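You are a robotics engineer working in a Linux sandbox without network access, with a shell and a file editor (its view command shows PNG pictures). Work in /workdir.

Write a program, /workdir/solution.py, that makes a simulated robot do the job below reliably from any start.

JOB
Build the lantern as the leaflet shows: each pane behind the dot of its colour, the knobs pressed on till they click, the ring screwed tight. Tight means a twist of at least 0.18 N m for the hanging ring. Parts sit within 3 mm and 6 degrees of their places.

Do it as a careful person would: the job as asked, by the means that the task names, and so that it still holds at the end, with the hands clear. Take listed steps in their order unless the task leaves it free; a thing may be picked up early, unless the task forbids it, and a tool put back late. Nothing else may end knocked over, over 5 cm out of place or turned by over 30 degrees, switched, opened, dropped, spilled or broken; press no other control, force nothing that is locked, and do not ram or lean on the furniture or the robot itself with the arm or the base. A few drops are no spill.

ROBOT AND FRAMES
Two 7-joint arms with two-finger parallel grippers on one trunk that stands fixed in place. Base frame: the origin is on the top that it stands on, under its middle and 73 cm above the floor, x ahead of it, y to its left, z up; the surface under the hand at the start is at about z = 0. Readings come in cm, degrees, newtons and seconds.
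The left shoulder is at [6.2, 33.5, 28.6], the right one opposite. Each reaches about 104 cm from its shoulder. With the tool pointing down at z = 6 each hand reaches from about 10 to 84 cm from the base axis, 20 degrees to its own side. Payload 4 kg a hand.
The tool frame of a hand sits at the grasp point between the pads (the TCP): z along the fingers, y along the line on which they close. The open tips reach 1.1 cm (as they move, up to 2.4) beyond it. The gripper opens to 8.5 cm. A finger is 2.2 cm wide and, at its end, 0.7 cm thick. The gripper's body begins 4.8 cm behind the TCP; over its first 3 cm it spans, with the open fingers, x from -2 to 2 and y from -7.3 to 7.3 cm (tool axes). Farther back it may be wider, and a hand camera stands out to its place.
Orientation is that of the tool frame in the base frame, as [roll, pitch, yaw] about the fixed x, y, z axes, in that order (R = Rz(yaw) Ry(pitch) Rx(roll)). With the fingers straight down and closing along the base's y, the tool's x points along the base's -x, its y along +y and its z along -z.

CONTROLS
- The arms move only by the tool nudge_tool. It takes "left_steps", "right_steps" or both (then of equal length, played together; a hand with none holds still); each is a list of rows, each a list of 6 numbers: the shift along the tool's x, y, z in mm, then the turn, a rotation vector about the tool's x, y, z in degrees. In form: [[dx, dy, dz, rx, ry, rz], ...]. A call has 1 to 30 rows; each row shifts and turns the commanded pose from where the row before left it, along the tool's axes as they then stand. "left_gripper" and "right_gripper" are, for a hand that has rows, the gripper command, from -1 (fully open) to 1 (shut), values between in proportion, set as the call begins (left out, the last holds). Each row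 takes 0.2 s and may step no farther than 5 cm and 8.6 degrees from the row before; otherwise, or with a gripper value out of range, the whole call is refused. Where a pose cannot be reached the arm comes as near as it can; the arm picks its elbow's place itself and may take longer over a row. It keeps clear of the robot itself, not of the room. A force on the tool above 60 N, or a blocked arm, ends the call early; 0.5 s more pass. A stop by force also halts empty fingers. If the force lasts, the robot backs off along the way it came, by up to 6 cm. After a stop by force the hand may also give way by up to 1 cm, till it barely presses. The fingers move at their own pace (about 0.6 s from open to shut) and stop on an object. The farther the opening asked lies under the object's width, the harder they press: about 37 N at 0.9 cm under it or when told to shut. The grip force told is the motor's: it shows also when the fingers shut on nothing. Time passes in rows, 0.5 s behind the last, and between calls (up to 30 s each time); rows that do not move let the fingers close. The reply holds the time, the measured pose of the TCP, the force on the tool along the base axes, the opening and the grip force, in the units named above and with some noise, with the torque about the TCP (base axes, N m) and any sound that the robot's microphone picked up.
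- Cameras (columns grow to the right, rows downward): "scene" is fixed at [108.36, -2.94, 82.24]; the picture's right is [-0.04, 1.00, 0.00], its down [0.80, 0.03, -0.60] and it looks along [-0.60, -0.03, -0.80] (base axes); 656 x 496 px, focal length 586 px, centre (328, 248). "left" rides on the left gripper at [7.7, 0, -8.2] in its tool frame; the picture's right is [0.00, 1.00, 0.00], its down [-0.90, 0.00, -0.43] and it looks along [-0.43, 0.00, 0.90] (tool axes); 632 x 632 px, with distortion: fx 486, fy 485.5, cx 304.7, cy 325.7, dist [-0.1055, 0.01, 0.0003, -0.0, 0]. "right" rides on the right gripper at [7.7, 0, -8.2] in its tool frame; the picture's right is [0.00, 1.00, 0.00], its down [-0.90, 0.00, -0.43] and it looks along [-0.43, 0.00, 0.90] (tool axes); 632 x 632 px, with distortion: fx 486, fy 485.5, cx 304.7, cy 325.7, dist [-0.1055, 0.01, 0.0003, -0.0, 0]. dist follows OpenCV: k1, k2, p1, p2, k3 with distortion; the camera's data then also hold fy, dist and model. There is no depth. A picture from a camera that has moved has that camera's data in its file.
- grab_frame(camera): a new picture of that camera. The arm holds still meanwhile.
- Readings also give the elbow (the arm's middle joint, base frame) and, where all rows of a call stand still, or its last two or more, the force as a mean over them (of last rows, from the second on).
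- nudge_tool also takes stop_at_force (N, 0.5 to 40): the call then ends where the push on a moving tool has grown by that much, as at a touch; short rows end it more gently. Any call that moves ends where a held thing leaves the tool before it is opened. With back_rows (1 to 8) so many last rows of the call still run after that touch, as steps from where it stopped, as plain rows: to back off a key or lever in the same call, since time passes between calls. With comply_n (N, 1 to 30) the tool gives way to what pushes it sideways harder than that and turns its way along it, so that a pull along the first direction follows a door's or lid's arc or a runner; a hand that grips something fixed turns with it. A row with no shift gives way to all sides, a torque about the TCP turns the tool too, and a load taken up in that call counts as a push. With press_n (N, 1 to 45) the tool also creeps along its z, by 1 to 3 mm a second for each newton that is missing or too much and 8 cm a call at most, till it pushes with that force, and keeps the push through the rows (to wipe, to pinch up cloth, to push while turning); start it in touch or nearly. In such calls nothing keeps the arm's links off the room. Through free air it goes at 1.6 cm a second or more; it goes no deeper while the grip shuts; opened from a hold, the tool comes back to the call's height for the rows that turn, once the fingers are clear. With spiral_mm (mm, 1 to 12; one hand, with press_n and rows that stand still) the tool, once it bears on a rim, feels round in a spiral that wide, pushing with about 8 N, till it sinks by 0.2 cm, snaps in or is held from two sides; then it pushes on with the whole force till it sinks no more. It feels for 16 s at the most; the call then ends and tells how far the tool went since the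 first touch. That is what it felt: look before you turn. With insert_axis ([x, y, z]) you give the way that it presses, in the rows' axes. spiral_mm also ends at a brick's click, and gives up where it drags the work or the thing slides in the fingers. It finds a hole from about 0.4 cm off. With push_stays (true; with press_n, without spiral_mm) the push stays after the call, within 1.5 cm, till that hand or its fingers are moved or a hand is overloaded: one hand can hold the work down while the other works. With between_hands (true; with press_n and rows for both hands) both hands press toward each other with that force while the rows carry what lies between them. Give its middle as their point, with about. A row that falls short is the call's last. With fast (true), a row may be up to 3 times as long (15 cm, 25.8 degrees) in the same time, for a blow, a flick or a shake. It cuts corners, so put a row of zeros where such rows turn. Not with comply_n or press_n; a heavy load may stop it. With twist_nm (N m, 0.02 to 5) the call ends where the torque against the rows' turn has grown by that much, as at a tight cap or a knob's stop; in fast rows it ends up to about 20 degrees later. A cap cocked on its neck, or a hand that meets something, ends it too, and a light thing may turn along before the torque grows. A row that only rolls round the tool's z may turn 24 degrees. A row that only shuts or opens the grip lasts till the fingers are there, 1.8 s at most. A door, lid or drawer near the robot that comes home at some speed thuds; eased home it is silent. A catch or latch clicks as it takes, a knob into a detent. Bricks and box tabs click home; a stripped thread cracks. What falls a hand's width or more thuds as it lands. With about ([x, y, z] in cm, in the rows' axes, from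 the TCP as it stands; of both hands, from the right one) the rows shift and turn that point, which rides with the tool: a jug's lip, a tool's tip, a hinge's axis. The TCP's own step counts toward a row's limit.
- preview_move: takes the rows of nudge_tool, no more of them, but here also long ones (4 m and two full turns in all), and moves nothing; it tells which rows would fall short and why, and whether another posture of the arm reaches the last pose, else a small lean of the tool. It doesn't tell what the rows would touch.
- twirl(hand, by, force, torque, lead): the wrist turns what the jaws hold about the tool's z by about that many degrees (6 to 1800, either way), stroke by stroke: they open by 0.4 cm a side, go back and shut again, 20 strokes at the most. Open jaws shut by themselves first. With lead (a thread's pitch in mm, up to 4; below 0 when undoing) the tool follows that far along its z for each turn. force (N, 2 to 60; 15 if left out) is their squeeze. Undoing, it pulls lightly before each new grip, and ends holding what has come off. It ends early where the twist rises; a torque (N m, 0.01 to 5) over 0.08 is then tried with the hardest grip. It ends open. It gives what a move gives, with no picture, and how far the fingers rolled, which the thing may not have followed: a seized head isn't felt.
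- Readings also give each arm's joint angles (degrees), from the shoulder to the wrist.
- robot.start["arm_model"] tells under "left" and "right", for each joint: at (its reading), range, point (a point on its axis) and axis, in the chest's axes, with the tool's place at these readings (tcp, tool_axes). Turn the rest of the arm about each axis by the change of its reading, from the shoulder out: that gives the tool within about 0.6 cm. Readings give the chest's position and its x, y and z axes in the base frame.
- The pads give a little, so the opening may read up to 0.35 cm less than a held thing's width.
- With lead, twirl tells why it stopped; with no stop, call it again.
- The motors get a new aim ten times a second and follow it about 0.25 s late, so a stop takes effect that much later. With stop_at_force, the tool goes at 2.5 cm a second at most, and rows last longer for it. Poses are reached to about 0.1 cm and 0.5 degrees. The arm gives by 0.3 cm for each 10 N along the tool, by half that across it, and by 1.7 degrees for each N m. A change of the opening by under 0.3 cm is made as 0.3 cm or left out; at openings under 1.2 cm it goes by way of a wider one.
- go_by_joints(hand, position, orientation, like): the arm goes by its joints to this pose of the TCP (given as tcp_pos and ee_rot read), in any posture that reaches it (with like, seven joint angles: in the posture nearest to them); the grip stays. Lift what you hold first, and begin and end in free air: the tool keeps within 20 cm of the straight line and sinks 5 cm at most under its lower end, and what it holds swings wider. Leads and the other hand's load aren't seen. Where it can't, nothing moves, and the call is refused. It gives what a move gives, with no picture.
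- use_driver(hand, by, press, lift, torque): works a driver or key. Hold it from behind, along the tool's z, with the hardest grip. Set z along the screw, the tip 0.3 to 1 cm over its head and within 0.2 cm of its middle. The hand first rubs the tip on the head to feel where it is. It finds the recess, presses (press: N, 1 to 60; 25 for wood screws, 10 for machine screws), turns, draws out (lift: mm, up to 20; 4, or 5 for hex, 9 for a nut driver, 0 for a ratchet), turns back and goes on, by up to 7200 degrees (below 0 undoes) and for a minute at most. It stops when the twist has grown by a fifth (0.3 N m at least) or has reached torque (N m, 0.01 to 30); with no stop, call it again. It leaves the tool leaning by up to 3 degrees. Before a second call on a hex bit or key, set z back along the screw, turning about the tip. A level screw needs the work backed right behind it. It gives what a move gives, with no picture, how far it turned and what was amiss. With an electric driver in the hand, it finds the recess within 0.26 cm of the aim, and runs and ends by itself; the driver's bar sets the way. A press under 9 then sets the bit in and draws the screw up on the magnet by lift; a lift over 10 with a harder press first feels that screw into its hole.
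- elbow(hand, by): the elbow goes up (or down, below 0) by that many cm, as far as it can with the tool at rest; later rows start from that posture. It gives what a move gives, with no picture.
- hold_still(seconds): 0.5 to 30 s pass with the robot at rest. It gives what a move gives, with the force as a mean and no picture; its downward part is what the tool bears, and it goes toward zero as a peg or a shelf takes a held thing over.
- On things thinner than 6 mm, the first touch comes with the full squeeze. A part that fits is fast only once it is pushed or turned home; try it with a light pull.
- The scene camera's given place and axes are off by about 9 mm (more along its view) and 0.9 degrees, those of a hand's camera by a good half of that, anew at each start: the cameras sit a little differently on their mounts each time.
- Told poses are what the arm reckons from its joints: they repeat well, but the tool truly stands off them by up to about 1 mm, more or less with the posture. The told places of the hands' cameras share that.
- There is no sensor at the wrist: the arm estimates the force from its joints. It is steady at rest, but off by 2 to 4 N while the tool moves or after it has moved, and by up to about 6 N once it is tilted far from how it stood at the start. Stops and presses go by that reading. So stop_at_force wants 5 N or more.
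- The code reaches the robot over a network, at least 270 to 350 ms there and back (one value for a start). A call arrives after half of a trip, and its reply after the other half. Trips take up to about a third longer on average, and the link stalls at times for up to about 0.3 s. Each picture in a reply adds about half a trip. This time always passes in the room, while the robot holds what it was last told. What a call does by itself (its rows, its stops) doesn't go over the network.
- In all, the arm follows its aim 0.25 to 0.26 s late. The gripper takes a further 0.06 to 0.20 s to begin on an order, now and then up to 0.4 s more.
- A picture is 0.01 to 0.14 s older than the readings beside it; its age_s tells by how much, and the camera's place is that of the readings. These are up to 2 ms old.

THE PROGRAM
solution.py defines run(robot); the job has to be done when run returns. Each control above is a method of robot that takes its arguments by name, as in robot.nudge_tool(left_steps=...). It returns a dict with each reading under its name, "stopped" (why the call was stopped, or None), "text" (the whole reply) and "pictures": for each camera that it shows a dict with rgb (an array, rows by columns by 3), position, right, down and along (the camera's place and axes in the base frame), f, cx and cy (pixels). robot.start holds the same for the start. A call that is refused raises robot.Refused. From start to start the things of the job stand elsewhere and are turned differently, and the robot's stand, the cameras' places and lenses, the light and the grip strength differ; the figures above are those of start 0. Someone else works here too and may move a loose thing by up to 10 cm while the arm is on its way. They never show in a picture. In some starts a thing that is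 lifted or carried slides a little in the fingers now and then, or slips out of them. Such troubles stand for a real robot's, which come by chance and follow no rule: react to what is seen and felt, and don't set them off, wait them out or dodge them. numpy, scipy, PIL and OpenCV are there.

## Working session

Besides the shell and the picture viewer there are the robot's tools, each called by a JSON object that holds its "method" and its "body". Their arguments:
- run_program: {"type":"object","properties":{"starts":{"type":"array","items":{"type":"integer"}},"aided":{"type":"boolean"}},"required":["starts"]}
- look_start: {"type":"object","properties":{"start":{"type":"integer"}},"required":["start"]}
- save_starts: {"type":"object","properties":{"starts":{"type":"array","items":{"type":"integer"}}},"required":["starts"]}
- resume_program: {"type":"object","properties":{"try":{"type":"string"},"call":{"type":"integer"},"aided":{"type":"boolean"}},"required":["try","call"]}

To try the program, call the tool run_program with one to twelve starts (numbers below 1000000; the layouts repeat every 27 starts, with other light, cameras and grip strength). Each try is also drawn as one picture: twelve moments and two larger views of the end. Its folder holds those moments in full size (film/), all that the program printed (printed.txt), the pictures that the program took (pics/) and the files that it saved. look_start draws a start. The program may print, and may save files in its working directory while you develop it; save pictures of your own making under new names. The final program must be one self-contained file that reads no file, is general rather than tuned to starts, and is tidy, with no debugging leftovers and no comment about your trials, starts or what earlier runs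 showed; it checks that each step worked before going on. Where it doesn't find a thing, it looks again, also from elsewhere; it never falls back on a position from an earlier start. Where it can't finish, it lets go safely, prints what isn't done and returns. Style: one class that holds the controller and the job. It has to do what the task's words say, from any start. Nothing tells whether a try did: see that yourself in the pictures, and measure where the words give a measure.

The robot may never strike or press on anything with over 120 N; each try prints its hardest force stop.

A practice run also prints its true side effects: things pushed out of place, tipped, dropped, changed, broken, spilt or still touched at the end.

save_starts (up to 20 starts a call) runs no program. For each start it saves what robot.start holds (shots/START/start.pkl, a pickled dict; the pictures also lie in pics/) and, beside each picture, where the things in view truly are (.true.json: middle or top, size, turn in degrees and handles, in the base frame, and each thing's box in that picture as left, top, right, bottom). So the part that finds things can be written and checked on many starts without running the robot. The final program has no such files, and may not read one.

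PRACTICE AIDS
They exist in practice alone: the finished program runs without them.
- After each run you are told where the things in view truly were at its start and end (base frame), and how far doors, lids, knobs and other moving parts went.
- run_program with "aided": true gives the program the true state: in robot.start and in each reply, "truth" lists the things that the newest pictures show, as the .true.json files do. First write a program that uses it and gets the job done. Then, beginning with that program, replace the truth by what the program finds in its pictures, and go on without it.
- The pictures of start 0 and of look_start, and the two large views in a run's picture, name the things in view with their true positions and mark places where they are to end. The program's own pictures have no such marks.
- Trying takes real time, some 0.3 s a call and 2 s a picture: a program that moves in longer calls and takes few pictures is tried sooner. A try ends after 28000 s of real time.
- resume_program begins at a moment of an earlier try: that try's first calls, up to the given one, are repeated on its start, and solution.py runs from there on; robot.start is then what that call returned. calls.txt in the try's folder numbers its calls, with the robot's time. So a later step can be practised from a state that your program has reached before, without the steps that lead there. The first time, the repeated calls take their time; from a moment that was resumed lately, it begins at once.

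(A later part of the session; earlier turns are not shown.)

```bash
cd /workdir && cat src/b_vision.py
```

```text
# ---------------------------------------------------------------- the hand

OPEN = 8.5
CAMERA_MOUNT = pose_of([7.7, 0, -8.2], np.array([-0.9, 0, -0.43]), [-0.43, 0, 0.9])


def finger_reach(width):
    """How far the finger tips pass the TCP at this opening."""
    return math.sqrt(5.75 ** 2 - (width / 2 - 0.55) ** 2) - 3.32


@functools.lru_cache(maxsize=None)
def hand_shape(millimetres):
    inner, tip = millimetres / 20, finger_reach(millimetres / 10)
    finger = [box((-1.1, 1.1), (inner, inner + 0.75), (tip - 3.8, tip)),
              np.vstack([box((-0.8, 0.8), (inner + 0.5, inner + 1.2), (tip - 1.2,)),
                         box((-1.3, 1.3), (inner + 0.1, inner + 1.6), (tip - 4.0,))]),
              np.vstack([box((-1.95, 1.95), (inner, inner + 1.6), (tip - 4.4,)), box((-1.95, 1.95), (0.8, 3.8), (-9.0,))]),
              np.vstack([box((-1.35, 1.35), (inner, inner + 1.6), (tip - 4.0,)),
                         box((-1.35, 1.35), (inner + 3.3,), (tip - 4.8, tip - 6.0)),
                         box((-1.35, 1.35), (0.8, 6.8), (-9.0,))])]
    front = finger + [piece * [1, -1, 1] for piece in finger] + [box((-3.2, 3.2), (-3.0, 3.0), (-9.0, -6.2))]
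    back = [lathe((4.9, -9.0), (4.9, -36.0), sides=8), box((3.0, 10.4), (-2.8, 2.8), (-13.5, -7.2))]
    return SimpleNamespace(**vars(shape(front + back, 3.0)), front=shape(front, 3.0), tips=np.vstack(front[0:8:4]))


def gripper(width):
    """The hand in its tool frame at an opening: fingers, links and body in front, then wrist and camera."""
    return hand_shape(round(10 * float(np.clip(width, 0, OPEN))))


# ---------------------------------------------------------------- pictures

TABLE_TINT = np.array([0.875, 1.0, 0.9], np.float32)
CELL = 0.4
GRID = np.stack(np.meshgrid(np.arange(0, 100, CELL), np.arange(-76, 64, CELL), [0.0], indexing='ij'), axis=-1)[:, :, 0]
MATERIALS = {
    'gold': lambda warm, yellow, light: ramp(yellow - warm / 3, 0.17, 0.32) * band(warm, 0.04, 0.42, 0.1),
    'red': lambda warm, yellow, light: ramp(warm - yellow, 0.04, 0.22) * ramp(warm, 0.12, 0.25),
    'green': lambda warm, yellow, light: ramp(yellow - 0.8 * warm, 0.23, 0.42) * ramp(warm, 0.18, 0.06),
    'blue': lambda warm, yellow, light: ramp(yellow, 0.0, -0.17),
    'copper': lambda warm, yellow, light: ramp(warm, 0.26, 0.36) * band(yellow, 0.1, 0.28, 0.07),
    'wax': lambda warm, yellow, light: (
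        band(warm, 0.0, 0.11, 0.06) * band(yellow, 0.1, 0.21, 0.04) * ramp(light, 0.4, 0.6)),
    'steel': lambda warm, yellow, light: (
        band(warm, -0.04, 0.04, 0.06) * ramp(yellow, 0.12, 0.06) * ramp(light, 0.3, 0.6)),
    'table': lambda warm, yellow, light: (
        band(warm, -0.17, -0.09, 0.04) * band(yellow, 0.06, 0.15, 0.04) * ramp(light, 0.4, 0.6)),
    'wood': lambda warm, yellow, light: (
        band(warm, 0.17, 0.3, 0.04) * band(yellow, 0.1, 0.22, 0.05) * ramp(light, 0.8, 0.65)),
    'paper': lambda warm, yellow, light: (
        band(warm, -0.03, 0.06, 0.04) * band(yellow, -0.03, 0.06, 0.04) * ramp(light, 0.55, 0.8)),
}


def ramp(values, zero, one):
    return np.clip((values - zero) / (one - zero), 0, 1)


def band(values, low, high, soft):
    return ramp(values, low - soft, low) * ramp(values, high + soft, high)


def table_colour(rgb):
    """The mean colour of the mint table top in a picture, or None if little of it shows."""
    pixels = cv2.blur(rgb, (5, 5))[::4, ::4].reshape(-1, 3).astype(np.float32) + 1
    red, blue = pixels[:, 0] / pixels[:, 1], pixels[:, 2] / pixels[:, 1]
    mint = (red > 0.76) & (red < 0.945) & (blue > 0.76) & (blue < 1.0) & (pixels[:, 1] > 95)
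    return np.median(pixels[mint], axis=0) if mint.mean() > 0.08 else None


def likeness(view, material):
    """For each pixel, from 0 to 1, how much it looks like a material."""
    if material not in view.maps:
        r, g, b = cv2.split(cv2.GaussianBlur(view.rgb.astype(np.float32), (3, 3), 0.6) * view.gain)
        top = np.maximum(np.maximum(r, g), b) + 0.04
        view.maps[material] = MATERIALS[material]((r - g) / top, (g - b) / top, g).astype(np.float32)
    return view.maps[material]


def project(view, points, camera=None):
    """Base-frame points in pixels of an ideal lens, counted from the picture's centre."""
    camera = view.camera if camera is None else camera
    local = (points - camera[:3, 3]) @ camera[:3, :3]
    return view.focus * local[..., :2] / np.maximum(local[..., 2:], 0.5)


def to_pixels(view, ideal):
    k1, k2, p1, p2, _ = view.distortion
    x, y = np.moveaxis(ideal / view.focus, -1, 0)
    r2 = np.minimum(x * x + y * y, 2.0)
    scale = 1 + k1 * r2 + k2 * r2 * r2
    bent = [x * scale + 2 * p1 * x * y + p2 * (r2 + 2 * x * x), y * scale + p1 * (r2 + 2 * y * y) + 2 * p2 * x * y]
    return (np.stack(bent, axis=-1) * view.focus + view.centre).astype(np.float32)


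def sample(image, pixels):
    """The image's values at a 2-D array of pixel places; zero outside it."""
    return cv2.remap(image, pixels, None, cv2.INTER_LINEAR)


def uncovered(view, screens):
    """Where a picture shows none of these (shape, pose) pairs."""
    free = np.ones(view.rgb.shape[:2], np.uint8)
    for thing, pose in screens + view.screens:
        for piece in thing.bulk:
            pixels = to_pixels(view, project(view, carry(pose, piece))).clip(-3000, 3000)
            cv2.fillConvexPoly(free, cv2.convexHull(pixels.round().astype(np.int32)), 0)
    return cv2.erode(free, np.ones((7, 7))).astype(np.float32)


def outline(view, kind, pose, spacing=3.0):
    """Points of a thing's outline in a picture: in its own frame, with normals and materials."""
    ideal = project(view, carry(pose, kind.points)).clip(-2000, 2000)
    corner = np.clip(ideal.min(axis=0), -450, 450) - 4
    size = (np.clip(ideal.max(axis=0), -450, 450) + 5 - corner).astype(int)
    ideal = (ideal - corner).astype(np.float32)
    materials = list(dict.fromkeys(material for material, _, _ in kind.pieces))
    masks = np.zeros((len(materials), size[1] * 2, size[0] * 2), np.uint8)
    edges = []
    for material, first, last in kind.pieces:
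        hull = cv2.convexHull(ideal[first:last], returnPoints=False)[:, 0] + first
        cv2.fillConvexPoly(masks[materials.index(material)], (ideal[hull] * 32).astype(np.int32), 1, shift=4)
        edges += zip(hull, [*hull[1:], hull[0]], itertools.repeat(materials.index(material)))
    a, b, numbers = np.array(edges).T
    step = ideal[b] - ideal[a]
    length = np.minimum(np.linalg.norm(step, axis=1), 1000)
    ends = np.cumsum(length)
    places = np.arange(spacing / 2, ends[-1], spacing)
    edge = np.searchsorted(ends, places)
    share = 1 - (ends[edge] - places)[:, None] / length[edge, None]
    normals = step[edge, ::-1] * [1, -1] / np.linalg.norm(step[edge], axis=1)[:, None]
    column, row = np.round(2 * (ideal[a[edge]] + share * step[edge] + 1.2 * normals)).astype(int).T
    keep = (column >= 0) & (row >= 0) & (column < masks.shape[2]) & (row < masks.shape[1])
    keep[keep] = masks[numbers[edge][keep], row[keep], column[keep]] == 0
    points = kind.points[a[edge]] * (1 - share) + kind.points[b[edge]] * share
    return points[keep], normals[keep], np.array(materials)[numbers[edge][keep]]


def match_edges(view, kind, pose, reach, screens):
    """Looks across a thing's expected outline, up to reach cm, for the edge of its material."""
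    points, normals, materials = outline(view, kind, pose)
    world = carry(pose, points)
    ideal = project(view, world)
    pixels = to_pixels(view, ideal)
    keep = np.all((pixels > 6) & (pixels < np.array(view.rgb.shape[1::-1]) - 7), axis=1)
    for thing, place in screens + view.screens + [(kind, pose)] * kind.opaque:
        local = inverse(place)
        keep[keep] = ~behind(thing.body, carry(local, view.camera[:3, 3]), carry(local, world[keep]))
    points, normals, materials, ideal = points[keep], normals[keep], materials[keep], ideal[keep]
    zoom = view.focus[0] / distance(view.camera, pose)
    reach = int(np.clip(round(reach * zoom), 3, 24))
    offsets = np.arange(-reach - 3, reach + 4.0)
    profiles = np.zeros((len(points), len(offsets)), np.float32)
    lines = to_pixels(view, ideal[:, None] + normals[:, None] * offsets[:, None])
    for material in set(materials):
        profiles[materials == material] = sample(likeness(view, material), lines[materials == material])
    fall = ndimage.correlate1d(profiles, np.array([0.4, 0.6, 0, -0.6, -0.4]), axis=1)[:, 2:-2]
    best = np.argmax(fall[:, 1:-1] * (1 - 0.4 * np.abs(offsets[3:-3]) / (reach + 1)), axis=1)
    before, peak, after = (fall[np.arange(len(best)), best + i] for i in range(3))
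    offset = best - reach + np.clip((after - before) / (2 * np.maximum(2 * peak - before - after, 1e-3)), -0.5, 0.5)
    weight = ramp(peak, 0.15, 0.45)
    return SimpleNamespace(view=view, points=points, normals=normals, reach=reach, weight=weight,
                           found=ideal + normals * offset[:, None],
                           borne=weight * ramp(np.abs(offset) / max(1, 0.04 * zoom), 2.5, 1.2))


def misfit(match, pose, camera=None):
    """How many pixels the outline at a pose lies off the matched edges."""
    return np.sum((project(match.view, carry(pose, match.points), camera) - match.found) * match.normals, axis=1)


def robust_fit(errors, weights, values, slack, scale):
    """Gauss-Newton steps that shrink errors(values), heed outliers little and keep values near zero."""
    for _ in range(3):
        error = errors(values)
        slopes = np.column_stack([(errors(values + 0.01 * e) - error) / 0.01 for e in np.eye(len(values))])
        weighted = slopes.T * (0.3 * weights / (1 + (error / scale) ** 2) ** 2)
        stiffness = np.diag(1 / np.square(slack))
        values = values - np.linalg.solve(weighted @ slopes + stiffness, weighted @ error + stiffness @ values)
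    return values


def agreement(views, kind, pose, screens, reach=0.12):
    """The share of a thing's visible outline that the pictures bear out."""
    borne = np.concatenate([match_edges(view, kind, pose, reach, screens).borne for view in views])
    return float(borne.sum() / (len(borne) + 8))


def fit(views, kind, pose, slack, screens, hinge=None, reach=0.7):
    """Fits a thing's pose to pictures. slack: how far it may well shift along and turn about the axes
    of hinge. A seventh unknown takes up by how many pixels the pictures swell its outline."""
    hinge = shift(pose[:3, 3]) if hinge is None else hinge
    local = inverse(hinge) @ pose

    def posed(values):
        return hinge @ shift(values[:3]) @ turn(values[3:6]) @ local

    values = np.zeros(7)
    for span in np.geomspace(reach, 0.1, 5):
        matches = [match_edges(view, kind, posed(values), span, screens) for view in views]
        values = robust_fit(
            lambda v: np.concatenate([misfit(match, posed(v)) for match in matches]) + v[6],
            np.concatenate([match.weight for match in matches]), values, (*slack, 0.7),
            np.concatenate([np.full(len(match.weight), 0.5 * match.reach) for match in matches]))
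    return posed(values), agreement(views, kind, posed(values), screens)


def window(centre, radius):
    """The part of the grid round a point."""
    return GRID[np.abs(GRID[:, 0, 0] - centre[0]) < radius][:, np.abs(GRID[0, :, 1] - centre[1]) < radius]


def cells(points):
    """The grid cells under points."""
    index = np.round((np.asarray(points)[..., :2] - GRID[0, 0, :2]) / CELL).astype(int)
    return tuple(np.moveaxis(np.clip(index, 0, np.array(GRID.shape[:2]) - 1), -1, 0))


def disc(radius):
    size = 2 * round(radius / CELL) + 1
    return cv2.getStructuringElement(cv2.MORPH_ELLIPSE, (size, size))


def layers(views, grid, screens):
    """Returns layer(material, level): a map that tells for each cell of a grid, at the height
    level * CELL, how much the pictures agree on that material there."""
    masks = [uncovered(view, screens) for view in views]

    @functools.lru_cache(maxsize=None)
    def layer(material, level):
        pixels = [to_pixels(view, project(view, grid + level * CELL * Z)) for view in views]
        seen = [sample(mask, places) for mask, places in zip(masks, pixels)]
        votes = sum(sample(likeness(view, material), p) * s for view, p, s in zip(views, pixels, seen))
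        return votes / np.maximum(sum(seen), min(2, len(views)))
    return layer


def guesses(layer, grid, kind, region, supports):
    """Poses within a region of a grid where a thing's core points lie in its materials, best first."""
    found = []
    for rest, support in itertools.product(kind.rests, supports):
        score = np.zeros(region.shape, np.float32)
        for material, point in kind.core:
            i, j, level = np.round((carry(rest, point) + support * Z) / CELL).astype(int)
            score += np.roll(layer(material, level), (-i, -j), axis=(0, 1))
        score = (cv2.GaussianBlur(score, (3, 3), 0.6) - 0.7 * cv2.blur(score, (15, 15))) * region / len(kind.core)
        for _ in range(3 if len(kind.rests) > 3 else 8):
            i, j = np.unravel_index(np.argmax(score), score.shape)
            found.append((score[i, j], shift(grid[i, j] + support * Z) @ rest))
            score[max(i - 5, 0):i + 6, max(j - 5, 0):j + 6] = 0
    return [pose for score, pose in sorted(found, key=lambda f: -f[0]) if score > 0.1]


def with_holder(kind, pose, screens):
    """The screens, and the holder that may hide the foot of a standing thing."""
    return screens + [(kind.holder, pose)] * bool(kind.holder and stands(pose))


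def settled(kind, pose):
    """The nearest pose in which a thing rests on the table or on a board."""
    rest = min(kind.rests, key=lambda rest: abs(tilt(rest) - tilt(pose)))
    axis, middle = 0 if stands(rest) else 2, kind.corners.mean(axis=0)
    rest = turn(Z, bearing(pose[:3, axis]) - bearing(rest[:3, axis])) @ rest
    offset = carry(pose, middle) - carry(rest, middle)
    return moved(rest, [*offset[:2], BOARD if offset[2] > BOARD / 2 else 0.0])


def fit_at_rest(views, kind, pose, screens, reach=0.7):
    """Fits a loose thing, taking it to rest on the table or a board unless it clearly does not."""
    screens = with_holder(kind, pose, screens)
    slack = (1, 1, 0.5, 10, 10, 20) if len(views) > 1 else (1, 1, 0.02, 0.2, 0.2, 20)
    pose, quality = fit(views, kind, pose, slack, screens, reach=reach)
    rest = settled(kind, pose)
    if abs(tilt(rest) - tilt(pose)) < 15 and distance(rest, pose) < 0.9:
        rest, borne = fit(views, kind, rest, (1, 1, 0.03, 0.01, 0.01, 20), screens, reach=0.3)
        if borne > quality - 0.06:
            return rest, borne
    return pose, quality


def detect(views, kind, grid, region, screens, supports=(0.0, BOARD)):
    """The pose within a region of a grid at which a thing best explains the pictures, and how well."""
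    poses = guesses(layers(views, grid, screens), grid, kind, region, supports)[:40]
    poses.sort(key=lambda pose: -agreement(views, kind, pose, with_holder(kind, pose, screens), 0.3))
    fits = [fit_at_rest(views, kind, pose, screens) for pose in poses[:5]]
    return max(fits, key=lambda found: found[1], default=(None, 0.0))


def blobs(mask, least_area):
    """The connected patches of a grid mask that cover at least this many square cm."""
    labels, count = ndimage.label(mask)
    return [labels == i for i in range(1, count + 1) if np.sum(labels == i) * CELL ** 2 >= least_area]


def hull_of(mask):
    filled = np.zeros(mask.shape, np.uint8)
    if mask.any():
        cv2.fillConvexPoly(filled, cv2.convexHull(cv2.findNonZero(mask.astype(np.uint8))), 1)
    return filled > 0


def opened(mask, radius):
    return cv2.morphologyEx(mask.astype(np.uint8), cv2.MORPH_OPEN, disc(radius)) > 0


def leaflet_heights(points):
    """How high the leaflet stands over the points of its footprint: it rises from the long side that
    faces away from the robot."""
    outward = max((heading(yaw) for yaw in range(-90, 90, 2)),
                  key=lambda way: np.sum(points @ way > np.max(points @ way) - 2.5))
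    return np.minimum(3 + 1.5 * (np.max(points @ outward) - points @ outward), 26)


def chart(views, screens):
    """Maps the table: its extent, where it is bare, and how high boards and bulky things stand on it."""
    layer = layers(views, GRID, screens)
    nothing = np.zeros(GRID.shape[:2], bool)
    bare = layer('table', 0) > 0.3
    top = hull_of(functools.reduce(np.logical_or, blobs(opened(bare, 0.8), 120), nothing))
    wood = cv2.blur(layer('wood', 2), (5, 5)) > 0.4
    boards = functools.reduce(np.logical_or, map(hull_of, blobs(opened(wood & top, 1.2), 150)), nothing)
    taken = nothing.copy()
    for thing, pose in screens:
        under = nothing.copy()
        under[cells(carry(pose, thing.corners))] = True
        taken |= hull_of(under)
    heights = BOARD * cv2.erode(boards.astype(np.uint8), disc(1.0))
    for patch in blobs(opened(top & ~bare & ~boards & ~taken, 3.0), 280):
        patch = hull_of(patch)
        heights[patch] = leaflet_heights(GRID[patch]) if layer('paper', 0)[patch].mean() > 0.2 else 12.0
    return SimpleNamespace(top=top, bare=bare & top, heights=heights)
```

```bash
cd /workdir && cat src/c_arm.py
```

```text
# ---------------------------------------------------------------- the arm

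WRIST = 31.0
LOWEST_JOINTS = np.array([-165, -120, -170, 14, -170, 12, -165])
HIGHEST_JOINTS = np.array([165, 120, 170, 141, 170, 113, 165])


def read_arm(start, hand):
    """An arm's joint axes in the base frame."""
    told = start['arm_model'][hand]
    chest = pose_of(start['chest position'], *np.array(start['chest axes'], float)[1:])
    points = carry(chest, told['point'])
    return SimpleNamespace(
        at=told['at'], points=points, axes=[unit(chest[:3, :3] @ axis) for axis in told['axis']],
        shoulder=np.array([*points[0, :2], points[1, 2]]),
        tool=chest @ pose_of(told['tcp'], *np.array(told['tool_axes'], float)[1:]))


def forward(arm, joints):
    """The tool's pose at these joint angles, with each joint's axis and a point on it."""
    pose, axes, points = np.eye(4), [], []
    for axis, point, at, joint in zip(arm.axes, arm.points, arm.at, joints):
        axes.append(pose[:3, :3] @ axis)
        points.append(carry(pose, point))
        step = turn(axis, joint - at)
        step[:3, 3] = point - step[:3, :3] @ point
        pose = pose @ step
    return pose @ arm.tool, np.array(axes), np.array(points)


def wrist_from_shoulder(arm, tool):
    return tool[:3, 3] - WRIST * tool[:3, 2] - arm.shoulder


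def spare(joints):
    return np.minimum(joints - LOWEST_JOINTS, HIGHEST_JOINTS - joints)


def solve(arm, tool):
    """Joint angles with the elbow up that reach a tool pose, all but the last within limits; or None."""
    wrist = wrist_from_shoulder(arm, tool)
    if not 22 < np.linalg.norm(wrist) < 74:
        return None
    joints = np.array([np.sign(arm.axes[0][2]) * bearing(wrist), 30, 0, 80, 0, 70, 0])
    pose, axes, _ = forward(arm, joints)
    joints[6] = bearing(tool[:3, 0] @ pose[:3, :3]) * np.sign(axes[6] @ pose[:3, 2])
    used = [0, 1, 3, 4, 5, 6]
    for _ in range(25):
        pose, axes, points = forward(arm, joints)
        offset, rotation = difference(pose, tool)
        error = np.concatenate([offset, 20 * np.radians(rotation)])
        if np.abs(error).max() < 0.05:
            joints = (joints + 180) % 360 - 180
            return joints if spare(joints)[:6].min() > 0 else None
        slopes = np.hstack([np.cross(axes, pose[:3, 3] - points), 20 * axes])[used]
        step = np.degrees(np.linalg.solve(slopes @ slopes.T + np.eye(6), slopes @ error))
        joints[used] += step * min(1, 30 / np.abs(step).max())
    return None


def strain(arm, tool):
    """How near to its limits the arm comes at a tool pose: 0 when at ease, infinite out of reach."""
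    joints = solve(arm, tool)
    if joints is None or spare(joints).min() < 0:
        return math.inf
    return float(np.sum(ramp(spare(joints), 25, 0) ** 2))


def rows_between(start, goal, pace, swing=6.0):
    """Rows for nudge_tool that lead straight from one tool pose to another and come to rest there."""
    offset, rotation = difference(start, goal)
    count = math.ceil(max(np.linalg.norm(offset) / pace, np.linalg.norm(rotation) / swing, 1))
    axes = [between(start, goal, i / count)[:3, :3] for i in range(count)]
    return [(np.concatenate([10 * offset @ a, rotation @ a]) / count).tolist() for a in axes] + [[0.0] * 6]


def gap(thing, pose, points):
    """The least distance, up to 3 cm, between a shape at a pose and some points."""
    local = carry(inverse(pose), points)
    near = np.all((local > thing.corners.min(axis=0) - 3) & (local < thing.corners.max(axis=0) + 3), axis=1)
    return float(depth_outside(thing.body, local[near]).min(initial=3.0))


def headroom(thing, pose, heights):
    """How far a shape at a pose stays above a height map."""
    points = carry(pose, np.vstack([thing.skin, thing.corners]))
    return float(np.min(points[:, 2] - heights[cells(points)]))


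def backed(tool, length):
    return tool @ shift(-length * Z)


def raised(pose, height):
    return moved(pose, height * Z)


def stands(pose):
    return tilt(pose) < 40
```

```bash
cd /workdir && sed -n 1,340p src/d_job.py
```

```text
# ---------------------------------------------------------------- the job

TOUCH = 7.0
SURE = 0.5
ATTEMPTS = 8
LEANS = (0, 15, -15, 30, -30, 45, -45, 60, -60)


class LanternBuilder:
    """Finds the parts, fits them in the leaflet's order and checks each one. A step that goes wrong
    raises RuntimeError and is begun again from a new look."""

    def __init__(self, robot):
        self.robot, self.reading = robot, robot.start
        self.arms = {hand: read_arm(robot.start, hand) for hand in HANDS}
        self.mounts = {camera: np.eye(4) for camera in (*HANDS, 'scene')}
        self.gains = {camera: np.full(3, 1 / 160, np.float32) for camera in self.mounts}
        self.hand = self.aimed = None
        self.table = SimpleNamespace(heights=np.full(GRID.shape[:2], 26.0))
        self.lookouts = []
        self.frame = None
        self.parts, self.holders = [], []
        self.load = None

    # ------------------------------------------------------------ what is where

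    @property
    def arm(self):
        return self.arms[self.hand]

    @property
    def tool(self):
        pose = shift(self.reading[f'{self.hand}_tcp_pos'])
        pose[:3, :3] = Rotation.from_euler('xyz', self.reading[f'{self.hand}_ee_rot'], degrees=True).as_matrix()
        return pose

    @property
    def width(self):
        return self.reading[f'{self.hand}_grip_width']

    @property
    def joints(self):
        return np.array(self.reading[f'{self.hand}_joint angles'])

    def fitted(self, kind=None):
        """The frame and the parts that sit in it, or those of one kind."""
        things = [self.frame] * bool(self.frame) + [part for part in self.parts if part.seat]
        return [thing for thing in things if kind is None or thing.kind is kind]

    def screens(self, but=None):
        """The known things as (shape, pose) pairs."""
        if self.load:
            self.load.part.pose = self.tool @ self.load.hold
        things = [self.frame] * bool(self.frame) + self.parts
        return ([(thing.kind, thing.pose) for thing in things if thing is not but and thing.pose is not None]
                + [(HOLDER, pose) for pose in self.holders])

    def obstacles(self, but=None):
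        """Points that cover the known things."""
        return np.vstack([np.zeros((0, 3))] + [carry(pose, thing.skin) for thing, pose in self.screens(but)])

    def lantern_top(self):
        return max((carry(thing.pose, thing.kind.corners)[:, 2].max() for thing in self.fitted()), default=PIN_TOP)

    def nearest_hands(self, point):
        return sorted(HANDS, key=lambda hand: np.linalg.norm(self.arms[hand].shoulder - point))

    # ------------------------------------------------------------ moving

    def call(self, control, **arguments):
        try:
            self.reading = getattr(self.robot, control)(**arguments)
        except self.robot.Refused as refusal:
            raise RuntimeError(f'a move was refused: {refusal}') from refusal
        return self.reading['stopped']

    def play(self, rows, **options):
        """Plays rows with the working hand; returns why they stopped early, if they did."""
        for first in range(0, len(rows), 30):
            if self.call('nudge_tool', **{f'{self.hand}_steps': rows[first:first + 30]}, **options):
                break
        return self.reading['stopped']

    def glide(self, goal, pace, **options):
        """Moves straight toward a pose, keeping track of where the hand is told to be; tells whether
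        the move was stopped."""
        offset = goal[:3, 3] - self.aimed[:3, 3]
        stopped = self.play(rows_between(self.aimed, goal, pace), **options)
        if stopped:
            goal = between(self.aimed, goal, (self.tool - self.aimed)[:3, 3] @ offset / (offset @ offset + 1e-9))
        astray = distance(goal, self.tool) > 0.4 or np.linalg.norm(difference(goal, self.tool)[1]) > 2
        self.aimed = self.tool if astray else goal
        return bool(stopped)

    def feel(self, goal, force=TOUCH, pace=0.5):
        """Moves straight toward a pose until something resists; tells whether something did."""
        return self.glide(goal, pace, stop_at_force=force)

    def move(self, goal, guarded=False):
        """Moves straight to a pose where nothing should be in the way."""
        if self.feel(goal, 10, 1.5) if guarded else self.glide(goal, 2.0):
            raise RuntimeError(f'a move was cut short: {self.reading["stopped"]}')

    def jaws(self, width):
        command = float(np.clip(1 - 2 * width / OPEN, -1, 1))
        self.play([[0.0] * 6] * 3, **{f'{self.hand}_gripper': command})

    def carried(self):
        """The hand and its load as (shape, pose in the tool frame) pairs."""
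        return [(gripper(self.width), np.eye(4))] + ([(self.load.part.kind, self.load.hold)] if self.load else [])

    def way_up(self, arm, tool, height, shapes):
        """Two poses that take shapes from a tool pose up to a height: straight up as far as the arm
        goes, then in toward the shoulder. None if it cannot."""
        rise = max(0, height - min(carry(tool @ hold, thing.corners)[:, 2].min() for thing, hold in shapes))
        inward = -unit(wrist_from_shoulder(arm, tool) * [1, 1, 0])
        straight = (raised(tool, step) for step in np.linspace(rise, 0, math.ceil(rise / 2) + 1))
        pulled = (moved(tool, rise * Z + pull * inward) for pull in (0, 2, -2, 4, -4, 6, 8, 11, 14, 18, 23, 30))
        way = [next((pose for pose in poses if solve(arm, pose) is not None), None) for poses in (straight, pulled)]
        return None if way[1] is None else [tool if way[0] is None else way[0], way[1]]

    def is_clear(self, poses, shapes, points, margin):
        return all(gap(thing, pose @ hold, points) > margin and headroom(thing, pose @ hold, self.table.heights) > margin
                   for pose in poses for thing, hold in shapes)

    def route(self, goal):
        """The lowest ways up from here and from a goal between which the joints can swing freely."""
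        shapes, points = self.carried(), self.obstacles(self.load and self.load.part)
        for height in np.arange(self.lantern_top() + 3, 45, 4):
            up, down = (self.way_up(self.arm, pose, height, shapes) for pose in (self.aimed, goal))
            if up and down:
                swing = np.linspace(solve(self.arm, up[1]), solve(self.arm, down[1]), 16)
                if self.is_clear([forward(self.arm, joints)[0] for joints in swing], shapes, points, 2.0):
                    return up, down
        raise RuntimeError('there is no free way for the arm')

    def travel(self, goal, stay_aloft=False, width=None):
        """Takes the hand over everything to a pose, or only to the top of the way down to it."""
        up, down = self.route(goal)
        for pose in up:
            if distance(self.tool, pose) > 0.5:
                self.move(pose)
        rotation = Rotation.from_matrix(down[1][:3, :3]).as_euler('xyz', degrees=True)
        if self.call('go_by_joints', hand=self.hand, position=down[1][:3, 3].tolist(), orientation=rotation.tolist(),
                     like=solve(self.arm, down[1]).tolist()):
            self.aimed = self.tool
            raise RuntimeError(f'a swing was cut short: {self.reading["stopped"]}')
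        self.aimed = down[1]
        if width:
            self.jaws(width)
        for pose in [] if stay_aloft else [down[0], goal]:
            if distance(self.tool, pose) > 0.5:
                self.move(pose, guarded=True)

    def park(self):
        side = np.sign(self.arm.shoulder[1])
        place = self.arm.shoulder * [1, 1, 0] + 38 * heading(35 * side) + 40 * Z
        self.travel(pose_of(place, heading(35 * side - 90), -Z))

    def use(self, hand):
        """Makes this the working hand, with the other one out of its way."""
        if self.hand not in (hand, None):
            self.park()
        if self.hand != hand:
            self.hand = hand
            self.aimed = self.tool

    # ------------------------------------------------------------ looking

    def look(self, camera=None):
        camera = camera or self.hand
        picture = self.robot.grab_frame(camera=camera)['pictures'][camera]
        colour = table_colour(picture['rgb'])
        if colour is not None:
            self.gains[camera] = TABLE_TINT / colour
        told = pose_of(picture['position'], np.array(picture['down'], float), picture['along'])
        return SimpleNamespace(
            name=camera, rgb=picture['rgb'], gain=self.gains[camera], told=told, camera=told @ self.mounts[camera],
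            focus=np.array([picture['f'], picture.get('fy', picture['f'])]), maps={},
            centre=np.array([picture['cx'], picture['cy']]), distortion=picture.get('dist', [0] * 5),
            screens=[(gripper(self.width).front, self.tool)] if camera == self.hand else [])

    def look_at(self, target, span, slope=75, sides=()):
        """A picture of a point from about this far and this steeply, if possible looking toward one of sides."""
        options, points = [], self.obstacles(self.load and self.load.part)
        for pitch, yaw in itertools.product((slope, slope - 15, slope + 15), range(0, 360, 20)):
            along = math.cos(math.radians(pitch)) * heading(yaw) - math.sin(math.radians(pitch)) * Z
            tool = pose_of(target - span * along, heading(yaw), along) @ inverse(CAMERA_MOUNT)
            if strain(self.arm, tool) < math.inf and self.is_clear([tool], self.carried(), points, 2.5):
                swing = np.abs(solve(self.arm, tool) - self.joints).max()
                detour = min((angle(heading(yaw), heading(side)) + swing / 8 for side in sides), default=swing)
                options.append((abs(pitch - slope) / 20 + detour / 90 + strain(self.arm, tool), tool))
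        if not options:
            return []
        self.travel(min(options, key=lambda option: option[0])[1])
        return [self.look()]

    def look_round(self, target, span, slope, sides):
        """Pictures of a point from several sides, counted from the shoulder's."""
        return [view for side in sides
                for view in self.look_at(target, span, slope, [bearing(target - self.arm.shoulder) + side])]

    def look_over_table(self):
        """Pictures of the whole table from above."""
        views = []
        for point in sorted(self.lookouts, key=lambda p: (self.nearest_hands(p)[0] != self.hand, abs(p[1]), p[0])):
            self.use(self.nearest_hands(point)[0])
            views += self.look_at(point, 46, 85)
        return views

    def calibrate(self):
        """Finds how the working hand's camera sits on its mount, from pictures of the frame."""
        for _ in range(3):
            middle = self.frame.pose[:3, 3] + 7 * Z
            views = (self.look_round(middle, 28, 85, (120,)) + self.look_round(middle, 36, 55, (60, 0, -60))
                     + self.look_round(middle, 27, 70, (-120, 180)))
            found = [(view, *self.sight_frame(view)) for view in views]
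            found = [(view, pose) for view, pose, quality in found if quality > SURE]
            if len(found) < 4:
                self.find_frame(self.look_over_table())
                continue
            base = levelled(found[-1][1], 0)
            matches = [match_edges(view, FRAME, pose, 0.1, []) for view, pose in found]

            def errors(values):
                mount, pose = shift(values[:3]) @ turn(values[3:6]), moved(base, values[6:9], values[9:])
                return [misfit(match, pose, match.view.told @ mount) for match in matches]

            values = np.zeros(12)
            for scale in (50, 10, 3, 1.5):
                values = robust_fit(lambda v: np.concatenate(errors(v)), np.concatenate([m.weight for m in matches]),
                                    values, (0.6, 0.6, 0.6, 0.6, 0.6, 0.6, 2, 2, 0.03, 0.1, 0.1, 5), scale)
            self.frame.pose = levelled(moved(base, values[6:9], values[9:]), 0)
            if all(np.average(np.abs(e), weights=m.weight) < 2.0 for e, m in zip(errors(values), matches)):
                self.mounts[self.hand] = shift(values[:3]) @ turn(values[3:6])
                return views
        raise RuntimeError(f'the {self.hand} camera could not be calibrated')

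    def sight_frame(self, view):
        """The frame's pose as a single picture of a camera that may sit askew shows it."""
        grid = window(self.frame.pose[:3, 3], 15) if self.frame else GRID
        poses = guesses(layers([view], grid, []), grid, FRAME, self.table.top[cells(grid)], (0.0,))[:3]
        pose, quality = max((fit([view], FRAME, pose, (1, 1, 1, 1, 1, 5), []) for pose in poses),
                            key=lambda found: found[1], default=(None, 0.0))
        return (nearest_alike(FRAME, pose, self.frame.pose) if self.frame and quality else pose), quality

    def find_frame(self, views):
        self.frame = None
        pose, quality = max(map(self.sight_frame, views), key=lambda found: found[1], default=(None, 0.0))
        if quality < SURE:
            raise RuntimeError('the frame is nowhere to be seen')
        self.frame = SimpleNamespace(kind=FRAME, pose=levelled(pose, 0), seat=None)

    def spot(self, part, views, grid):
        """Looks for a loose part in pictures; tells whether it shows."""
        region = (self.table.top & (self.table.heights < 2))[cells(grid)]
        pose, quality = detect(views, part.kind, grid, region, self.screens(part))
        part.sure = quality > SURE
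        if part.sure:
            part.pose = pose
        return part.sure

    def survey(self):
        """Maps the table, calibrates both hand cameras and finds the frame and the parts."""
        for hand in HANDS:
            self.use(hand)
        self.park()
        views = [self.look('scene')]
        self.table.top = chart(views, []).top
        lattice = [np.array([x, y, 0.0]) for x in range(20, 90, 20) for y in range(-50, 50, 20)]
        self.lookouts = [point for point in lattice if self.table.top[cells(point)]]
        views += self.look_over_table()
        self.find_frame(views[1:])
        self.table = chart(views, self.screens())
        for hand in (self.hand, OTHER[self.hand]):
            self.use(hand)
            self.calibrate()
        for view in views:
            view.camera = view.told @ self.mounts[view.name]
        self.parts = [SimpleNamespace(kind=place.kind, pose=None, seat=None, sure=False, spoilt=[]) for place in SEATS]
        for part in sorted(self.parts, key=lambda part: -len(part.kind.skin)):
            if self.spot(part, views[1:], GRID) and part.kind in PANES.values() and stands(part.pose):
                self.holders.append(part.pose)
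        self.table = chart(views, self.screens())

    def search(self, part):
        """Finds a loose part: round its last place, then anywhere on the table."""
        if part.pose is not None:
            point = part.pose[:3, 3] * [1, 1, 0] + 3 * Z
            self.use(self.nearest_hands(point)[0])
            if self.spot(part, self.look_round(point, 32, 70, (0, 100, -100)), window(point, 20)):
                return
        if not self.spot(part, self.look_over_table(), GRID):
            raise RuntimeError('it is nowhere to be seen')

    def track(self, views):
        """Finds the lantern in pictures, also if it has been moved; tells whether it shows."""
        anchor = (self.fitted(ROOF) or [self.frame])[0]
        height = anchor.seat.pose[2, 3] if anchor.seat else 0.0
        slack = (1, 1, 0.1, 0.15, 0.15, 5)
        pose, quality = fit(views, anchor.kind, levelled(anchor.pose, height), slack, self.screens(anchor), reach=0.5)
        if quality < SURE:
            grid = window(anchor.pose[:3, 3], 25)
            screens = [(self.load.part.kind, self.load.part.pose)] if self.load else []
            poses = guesses(layers(views, grid, screens), grid, anchor.kind, np.ones(grid.shape[:2]), (height,))
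            for guess in poses[:4]:
                guess = nearest_alike(anchor.kind, guess, anchor.pose)
                motion = guess @ inverse(anchor.pose)
                along = [(thing.kind, motion @ thing.pose) for thing in self.fitted() if thing is not anchor]
                found = fit(views, anchor.kind, guess, slack, screens + along)
                pose, quality = max((pose, quality), found, key=lambda f: f[1])
        if quality > 0.35:
            motion = pose @ inverse(anchor.pose)
            for thing in self.fitted():
                thing.pose = motion @ thing.pose
        return quality > 0.35

    def find_lantern(self):
        for side in (0, 90, -90, 180):
            if self.track(self.look_round(self.frame.pose[:3, 3] + 10 * Z, 42, 75, (side,)) or [self.look()]):
                return
        raise RuntimeError('the lantern is nowhere to be seen')

    def holding(self):
        return bool(self.load) and self.width > self.load.width - 0.18

    def check_hold(self, view):
        """Measures how the load sits in the fingers, which may have let it slide or swing."""
        part, tool = self.load.part, self.tool
        if not self.holding():
            raise RuntimeError('it has slipped out of the fingers')
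        screens = self.screens(part)
        pads = tool @ shift((finger_reach(self.load.width) - 0.8) * Z)
        across, _, along = 0.05 + 0.4 * np.abs(tool[2, :3])
        firm = fit([view], part.kind, part.pose, (0.002, 0.04, 0.002, 0.25, 0.01, 0.5), screens, pads, 0.2)
        slid = fit([view], part.kind, firm[0], (across, 0.02, along, 0.1, 2, 0.3), screens, pads)
        has_slid = slid[1] > firm[1] + 0.1 and distance(slid[0], firm[0]) > 0.3
        pose, quality = slid if has_slid else firm
```

```bash
cd /workdir && sed -n 341,670p src/d_job.py
```

```text
        if quality > 0.3:
            self.load.hold = inverse(tool) @ pose

    # ------------------------------------------------------------ planning

    def grasps(self, part):
        """Ways to hold a part as it lies: (cost, grip, tool pose), the plainest first."""
        axis, upright, found = part.pose[:3, 2], stands(part.pose), []
        for rank, way in enumerate(part.kind.grips):
            if way.lying and upright:
                continue
            if way.closing is not None:
                closings = [sign * part.pose[:3, :3] @ way.closing for sign in (1, -1)]
            elif upright:
                closings = [unit(np.cross(axis, heading(yaw))) for yaw in range(0, 360, 15)]
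            else:
                closings = [sign * unit(np.cross(axis, Z)) for sign in (1, -1)]
            for closing, lean in itertools.product([c for c in closings if abs(c[2]) < 0.4], LEANS):
                at = pose_of(carry(part.pose, way.height * Z), closing, -axis if upright else -Z) @ turn(Y, lean)
                for aside, cover in itertools.product((0, 0.4, -0.4, 0.75, -0.75), (way.cover, min(way.cover / 2, 0.25))):
                    cost = 0.5 * rank + abs(lean) / 30 + abs(aside) + 0.5 * (cover < way.cover)
                    found.append((cost, way, at @ shift([-aside, 0, cover - finger_reach(way.width)])))
        return sorted(found, key=lambda grasp: grasp[0])

    def pick_cost(self, arm, part, way, tool, points):
        """How awkward it is to take a part with the tool at a pose; infinite if that cannot be done."""
        tips = carry(tool, gripper(way.width).tips)
        lowest = carry(part.pose, part.kind.corners)[:, 2].min()
        above = carry(inverse(part.pose), tips)[:, 2] if stands(part.pose) else tips[:, 2] - lowest
        if above.min() < 0.05 or headroom(gripper(way.width), tool, self.table.heights) < 0.03:
            return math.inf
        wide = gripper(way.width + 1.6)
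        room = min(gap(wide, pose, points) for pose in (tool, backed(tool, 2.5), backed(tool, 5), raised(tool, 4)))
        if room < 0.25 or gap(gripper(way.width + 0.4), tool, carry(part.pose, part.kind.skin)) < 0:
            return math.inf
        cost = max(strain(arm, pose) for pose in (tool, backed(tool, 5), raised(tool, 4)))
        if cost < math.inf:
            shapes = [(wide, np.eye(4)), (part.kind, inverse(tool) @ part.pose)]
            up = self.way_up(arm, tool, self.lantern_top() + 3, shapes)
            if not up or not self.is_clear([between(*up, share) for share in (0.25, 0.5, 0.75)], shapes, points, 0.8):
                return math.inf
        repeats = sum(abs(tool[:3, 1] @ old[:3, 1]) > 0.8 and angle(tool[:3, 2], old[:3, 2]) < 10 for old in part.spoilt)
        return cost + float(ramp(room, 2.0, 0.0)) + 0.7 * repeats

    def placing(self, arm, part, hold, way, goals):
        """The best of the goals for a held part: (cost, goal, part's pose), or None."""
        points, wide, best = self.obstacles(part), gripper(way.width + 0.7), None
        yaws = np.arange(0, 360, part.kind.symmetry or 22.5) - (0 if part.kind.symmetry else bearing(hold[1, :3]))
        for goal in goals:
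            for yaw in yaws if stands(goal.pose) else (0,):
                pose = self.place_of(goal) @ turn(Z, yaw)
                tool = raised(pose, way.early * bool(goal.host)) @ inverse(hold)
                if headroom(gripper(way.width), tool, self.table.heights) < 0.03:
                    continue
                room = min(gap(wide, at, points) for at in (tool, raised(tool, 2), raised(tool, 5), backed(tool, 3)))
                cost = float(ramp(room, 1.5, 0.0)) + ((180 - tilt(tool)) / 70) ** 2 if room > 0.08 else math.inf
                if cost < (best[0] if best else math.inf):
                    hover = raised(pose @ inverse(hold), self.hover_height(goal))
                    cost += max(strain(arm, at) for at in (tool, hover, backed(tool, 3)))
                    if cost < (best[0] if best else math.inf):
                        best = cost, goal, pose
        return best

    def place_of(self, goal):
        """The base-frame pose of a seat in the lantern, or of a spot on the table."""
        if goal.host is None:
            return goal.pose
        host = self.fitted(goal.host)[0]
        return host.pose @ (inverse(host.seat.pose) if host.seat else np.eye(4)) @ goal.pose

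    def hover_height(self, goal):
        return max(goal.depth + 2, self.lantern_top() + 1.2 - goal.pose[2, 3]) if goal.host else 5.0

    def plan(self, part, goals, hand):
        """The plainest way for a hand to take a part so that it can be put on one of the goals, or None."""
        arm, points, placings, best = self.arms[hand], self.obstacles(part), {}, None
        for cost, way, tool in self.grasps(part):
            if best and cost > best.cost:
                break
            hold = inverse(tool) @ part.pose
            key = id(way), (hold[:3, 0 if part.kind.symmetry or not stands(goals[0].pose) else 2:].round(1) + 0).tobytes()
            if placings.get(key, True) is None or way.closing is Z and stands(goals[0].pose):
                continue
            if part.kind is RING and goals[0].host and (way.lying or angle(hold[:3, 2], -Z) > 1 or abs(hold[0, 3]) > 0.1):
                continue
            cost += self.pick_cost(arm, part, way, tool, points)
            if cost < (best.cost if best else math.inf):
                if key not in placings:
                    placings[key] = self.placing(arm, part, hold, way, goals)
                if placings[key] and cost + placings[key][0] < (best.cost if best else math.inf):
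                    best = SimpleNamespace(cost=cost + placings[key][0], hand=hand, way=way, hold=hold, goals=goals)
        return best

    def choose(self, part, seats):
        """A plan that takes a part to a seat, or else stands it up, or else lays it within easier reach."""
        hands = self.nearest_hands(part.pose[:3, 3])
        options = [(seats, hand) for hand in hands]
        for upright in (True, False)[part.kind in PANES.values():2 - stands(part.pose)]:
            options += [(self.free_spots(hand, part, upright), hand) for hand in hands]
        for goals, hand in options:
            if plan := self.plan(part, goals, hand):
                return plan
        raise RuntimeError('it cannot be grasped')

    def free_spots(self, hand, part, upright):
        """Goals on bare table within easy reach of a hand: for a part to stand, or to lie with its top
        toward the shoulder."""
        free, shoulder = self.table.bare.copy(), self.arms[hand].shoulder
        free[cells(self.obstacles())] = False
        free[(GRID[..., 0] < 18) | (np.abs(GRID[..., 1]) > 50)] = False
        room = ndimage.distance_transform_edt(free) * CELL
        reach = np.linalg.norm(GRID[..., :2] - shoulder[:2], axis=-1)
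        size = np.linalg.norm(np.ptp(part.kind.corners, axis=0)[:2 if upright else 3]) / 2
        merit = np.minimum(room, size + 7) - 0.2 * np.abs(reach - 52) - 100 * (room < size + 1)
        merit -= 0.05 * np.linalg.norm(GRID - part.pose[:3, 3], axis=-1)
        goals = []
        for _ in range(3):
            point = GRID[np.unravel_index(np.argmax(merit), merit.shape)]
            merit[np.linalg.norm(GRID - point, axis=-1) < 8] = -200
            for aside in (0,) if upright else (0, 30, -30):
                yaw = bearing(shoulder - point) + aside - bearing(part.pose[:3, 2])
                pose = np.eye(4) if upright else turn(Z, yaw) @ part.pose
                corners = carry(pose, part.kind.corners)
                goals.append(seat(None, part.kind, moved(pose, point - [*corners.mean(axis=0)[:2], corners[:, 2].min()])))
        return goals

    # ------------------------------------------------------------ handling

    def refine(self, part, views):
        """Corrects a loose part's pose from pictures, the last of which has to show it still there."""
        if views:
            pose, quality = fit_at_rest(views, part.kind, part.pose, self.screens(part))
            latest = agreement(views[-1:], part.kind, pose, with_holder(part.kind, pose, self.screens(part)), 0.2)
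            if min(quality, latest) < 0.4 or distance(pose, part.pose) > 1.5:
                part.sure = False
                raise RuntimeError('it is not where it was seen before')
            part.pose = nearest_alike(part.kind, pose, part.pose)
        return part.pose

    def take(self, part, plan):
        """Grasps a part after two more looks at it, and lifts it."""
        self.use(plan.hand)
        tool = part.pose @ inverse(plan.hold)
        self.jaws(OPEN)
        across = [bearing(sign * tool[:3, 1]) for sign in (1, -1)]
        views = self.look_at(carry(part.pose, part.kind.corners.mean(axis=0)), 30, 65, across)
        tool = self.refine(part, views) @ inverse(plan.hold)
        self.travel(backed(tool, 5), width=plan.way.width + 1.6)
        tool = self.refine(part, views + [self.look()]) @ inverse(plan.hold)
        self.move(backed(tool, 2.5), guarded=True)
        part.spoilt.append(tool)
        if self.feel(tool):
            if distance(self.tool, tool) > 0.3:
                raise RuntimeError('the fingers met something')
            self.move(raised(self.aimed, 0.06))
        self.jaws(plan.way.width - 1.0)
        if not max(plan.way.width - 0.5, 0.12) < self.width < plan.way.width + 0.35:
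            raise RuntimeError('the fingers missed it')
        part.spoilt.pop()
        hold = inverse(self.tool) @ part.pose
        hold[1, 3] -= carry(hold, plan.way.height * Z)[1]
        self.load = SimpleNamespace(part=part, hold=hold, way=plan.way, width=self.width, origin=part.pose)
        self.move(moved(self.aimed, 3 * (part.pose[:3, 2] if stands(part.pose) else Z)), guarded=True)

    def release(self):
        """Opens the fingers a little and draws the hand back."""
        part, width = self.load.part, self.load.width
        part.pose, self.load = self.tool @ self.load.hold, None
        self.jaws(max(width + 0.7, 1.3))
        self.move(backed(self.aimed, 3))

    def set_down(self, goals):
        """Puts the load on a spot of the table."""
        best = self.placing(self.arm, self.load.part, self.load.hold, self.load.way, goals)
        if not best:
            raise RuntimeError('there is no room to put it down')
        self.travel(raised(best[2] @ inverse(self.load.hold), 3))
        self.check_hold(self.look())
        self.move(raised(best[2] @ inverse(self.load.hold), 1), guarded=True)
        self.feel(raised(self.aimed, -1.4), pace=0.2)
        self.release()

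    def aim(self, goals):
        """Brings the load just over one of the seats; returns the seat and the tool's pose on it."""
        part = self.load.part
        for _ in range(4):
            best = self.placing(self.arm, part, self.load.hold, self.load.way, goals)
            if not best:
                raise RuntimeError('its seat cannot be reached')
            _, goal, pose = best
            spin, before = inverse(self.place_of(goal)) @ pose, self.frame.pose
            hover = raised(pose @ inverse(self.load.hold), self.hover_height(goal))
            views = []
            lookouts = [moved(hover, 4 * Z - back * hover[:3, 0] * [1, 1, 0]) for back in (6, 3, 0)]
            self.travel(next((at for at in lookouts if strain(self.arm, at) < math.inf), hover), stay_aloft=True)
            for height in (goal.depth + 1.0, goal.depth + 0.3):
                views.append(self.look())
                self.check_hold(views[-1])
                if not self.track(views):
                    self.find_lantern()
                    break
                if distance(before, self.frame.pose) > 1.5 or angle(before[:3, 0], self.frame.pose[:3, 0]) > 5:
                    break
                tool = self.place_of(goal) @ spin @ inverse(self.load.hold)
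                if len(views) == 1:
                    self.move(raised(tool, self.hover_height(goal)), guarded=True)
                self.move(raised(tool, height), guarded=True)
            else:
                return goal, tool
        raise RuntimeError('the lantern does not stay put')

    def slide_on(self, goal, tool):
        """Lowers the load onto its seat, feeling round if it lands on a rim; returns how far it stays above it."""
        early = self.load.way.early
        self.feel(raised(tool, early or -0.4), pace=0.25 if goal.depth < 5 else 0.45)
        if (self.tool - tool)[2, 3] > goal.caught:
            self.press(8, spiral_mm=3)
            self.feel(raised(self.aimed, (tool - self.aimed)[2, 3] + (early or -0.4)), pace=0.25)
        return (self.tool - tool)[2, 3]

    def press(self, force, rows=([0.0] * 6,) * 5, **options):
        """Presses straight down with a force while rows play."""
        stopped = self.play(list(rows), press_n=force, insert_axis=(-self.tool[2, :3]).tolist(), **options)
        self.aimed = self.tool
        return stopped

    def press_home(self, goal, tool):
        for force in (12, 20, 30, 44):
            self.press(force)
            if 'click' in self.reading['text'] or goal.kind is CANDLE and (self.tool - tool)[2, 3] < 0.15:
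                return

    def screw_tight(self):
        for _ in range(16):
            self.jaws(0)
            if self.press(8, [[0, 0, 0, 0, 0, 6.0]] * 30, twist_nm=0.4):
                return
            self.jaws(4.0)
            self.move(self.aimed @ turn(Z, -90))
            self.move(self.aimed @ turn(Z, -90))

    def sits(self, part, goal):
        """Looks whether a released part sits on its seat."""
        view = self.look()
        self.track([view])
        expected = nearest_alike(part.kind, self.place_of(goal), part.pose)
        pose, quality = fit([view], part.kind, expected, (0.2, 0.2, 0.05, 2, 2, 3), self.screens(part), reach=0.4)
        part.pose = pose
        if quality > 0.3 and distance(pose, expected) < 0.3 and tilt(pose) < 5 or part.kind in (KNOB, CROWN, HOOD, RING):
            part.seat, part.pose = goal, moved(self.place_of(goal), (pose - expected)[:3, 3] * [1, 1, 0])
        return part.seat is goal

    def install(self, part, seats):
        """One try at taking a part and fitting it, or at moving it so that the next try can."""
        if not part.sure:
            self.search(part)
        plan = self.choose(part, seats)
        self.take(part, plan)
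        if plan.goals is not seats:
            self.set_down(plan.goals)
            return
        for _ in range(4):
            goal, tool = self.aim(seats)
            if self.slide_on(goal, tool) < goal.caught:
                if part.kind in (KNOB, CANDLE):
                    self.press_home(goal, tool)
                if part.kind is RING:
                    self.screw_tight()
                self.release()
                if not self.sits(part, goal):
                    part.sure = False
                    raise RuntimeError('it does not sit right')
                return
            self.move(raised(self.aimed, 2))
        raise RuntimeError('it does not go onto its seat')

    def let_go(self):
        """Leaves the fingers empty: a part that is still in them goes back where it was taken."""
        if self.holding():
            self.set_down([seat(None, self.load.part.kind, self.load.origin)])
        elif self.load:
            self.load.part.sure, self.load = False, None
        else:
            self.jaws(self.width + 1.0)
            self.move(backed(self.aimed, 3))

    def build(self):
        for step in sorted({place.step for place in SEATS}):
            while waiting := [part for part in self.parts if not part.seat and self.seats_for(part, step)]:
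                part = min(waiting, key=self.turn_of)
                for attempt in range(ATTEMPTS):
                    try:
                        self.install(part, self.seats_for(part, step))
                    except RuntimeError as trouble:
                        print(f'{part.kind.name}: {trouble}')
                        self.let_go()
                    if part.seat:
                        break
                else:
                    raise RuntimeError(f'the {part.kind.name} could not be fitted')

    def seats_for(self, part, step):
        taken = [id(other.seat) for other in self.parts]
        return [place for place in SEATS if place.step == step and place.kind is part.kind and id(place) not in taken]

    def turn_of(self, part):
        """Among the parts of one step, those that lie go first, then the nearest."""
        if part.pose is None:
            return True, math.inf
        return stands(part.pose), min(np.linalg.norm(arm.shoulder - part.pose[:3, 3]) for arm in self.arms.values())

    def run(self):
        try:
            self.survey()
            self.build()
        except RuntimeError as trouble:
            print(f'Stopped: {trouble}.')
        missing = [part.kind.name for part in self.parts if not part.seat] if self.parts else ['all parts']
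        print(f'Not fitted: {", ".join(missing)}.' if missing else 'The lantern is built.')
        self.park()


def run(robot):
    LanternBuilder(robot).run()
```

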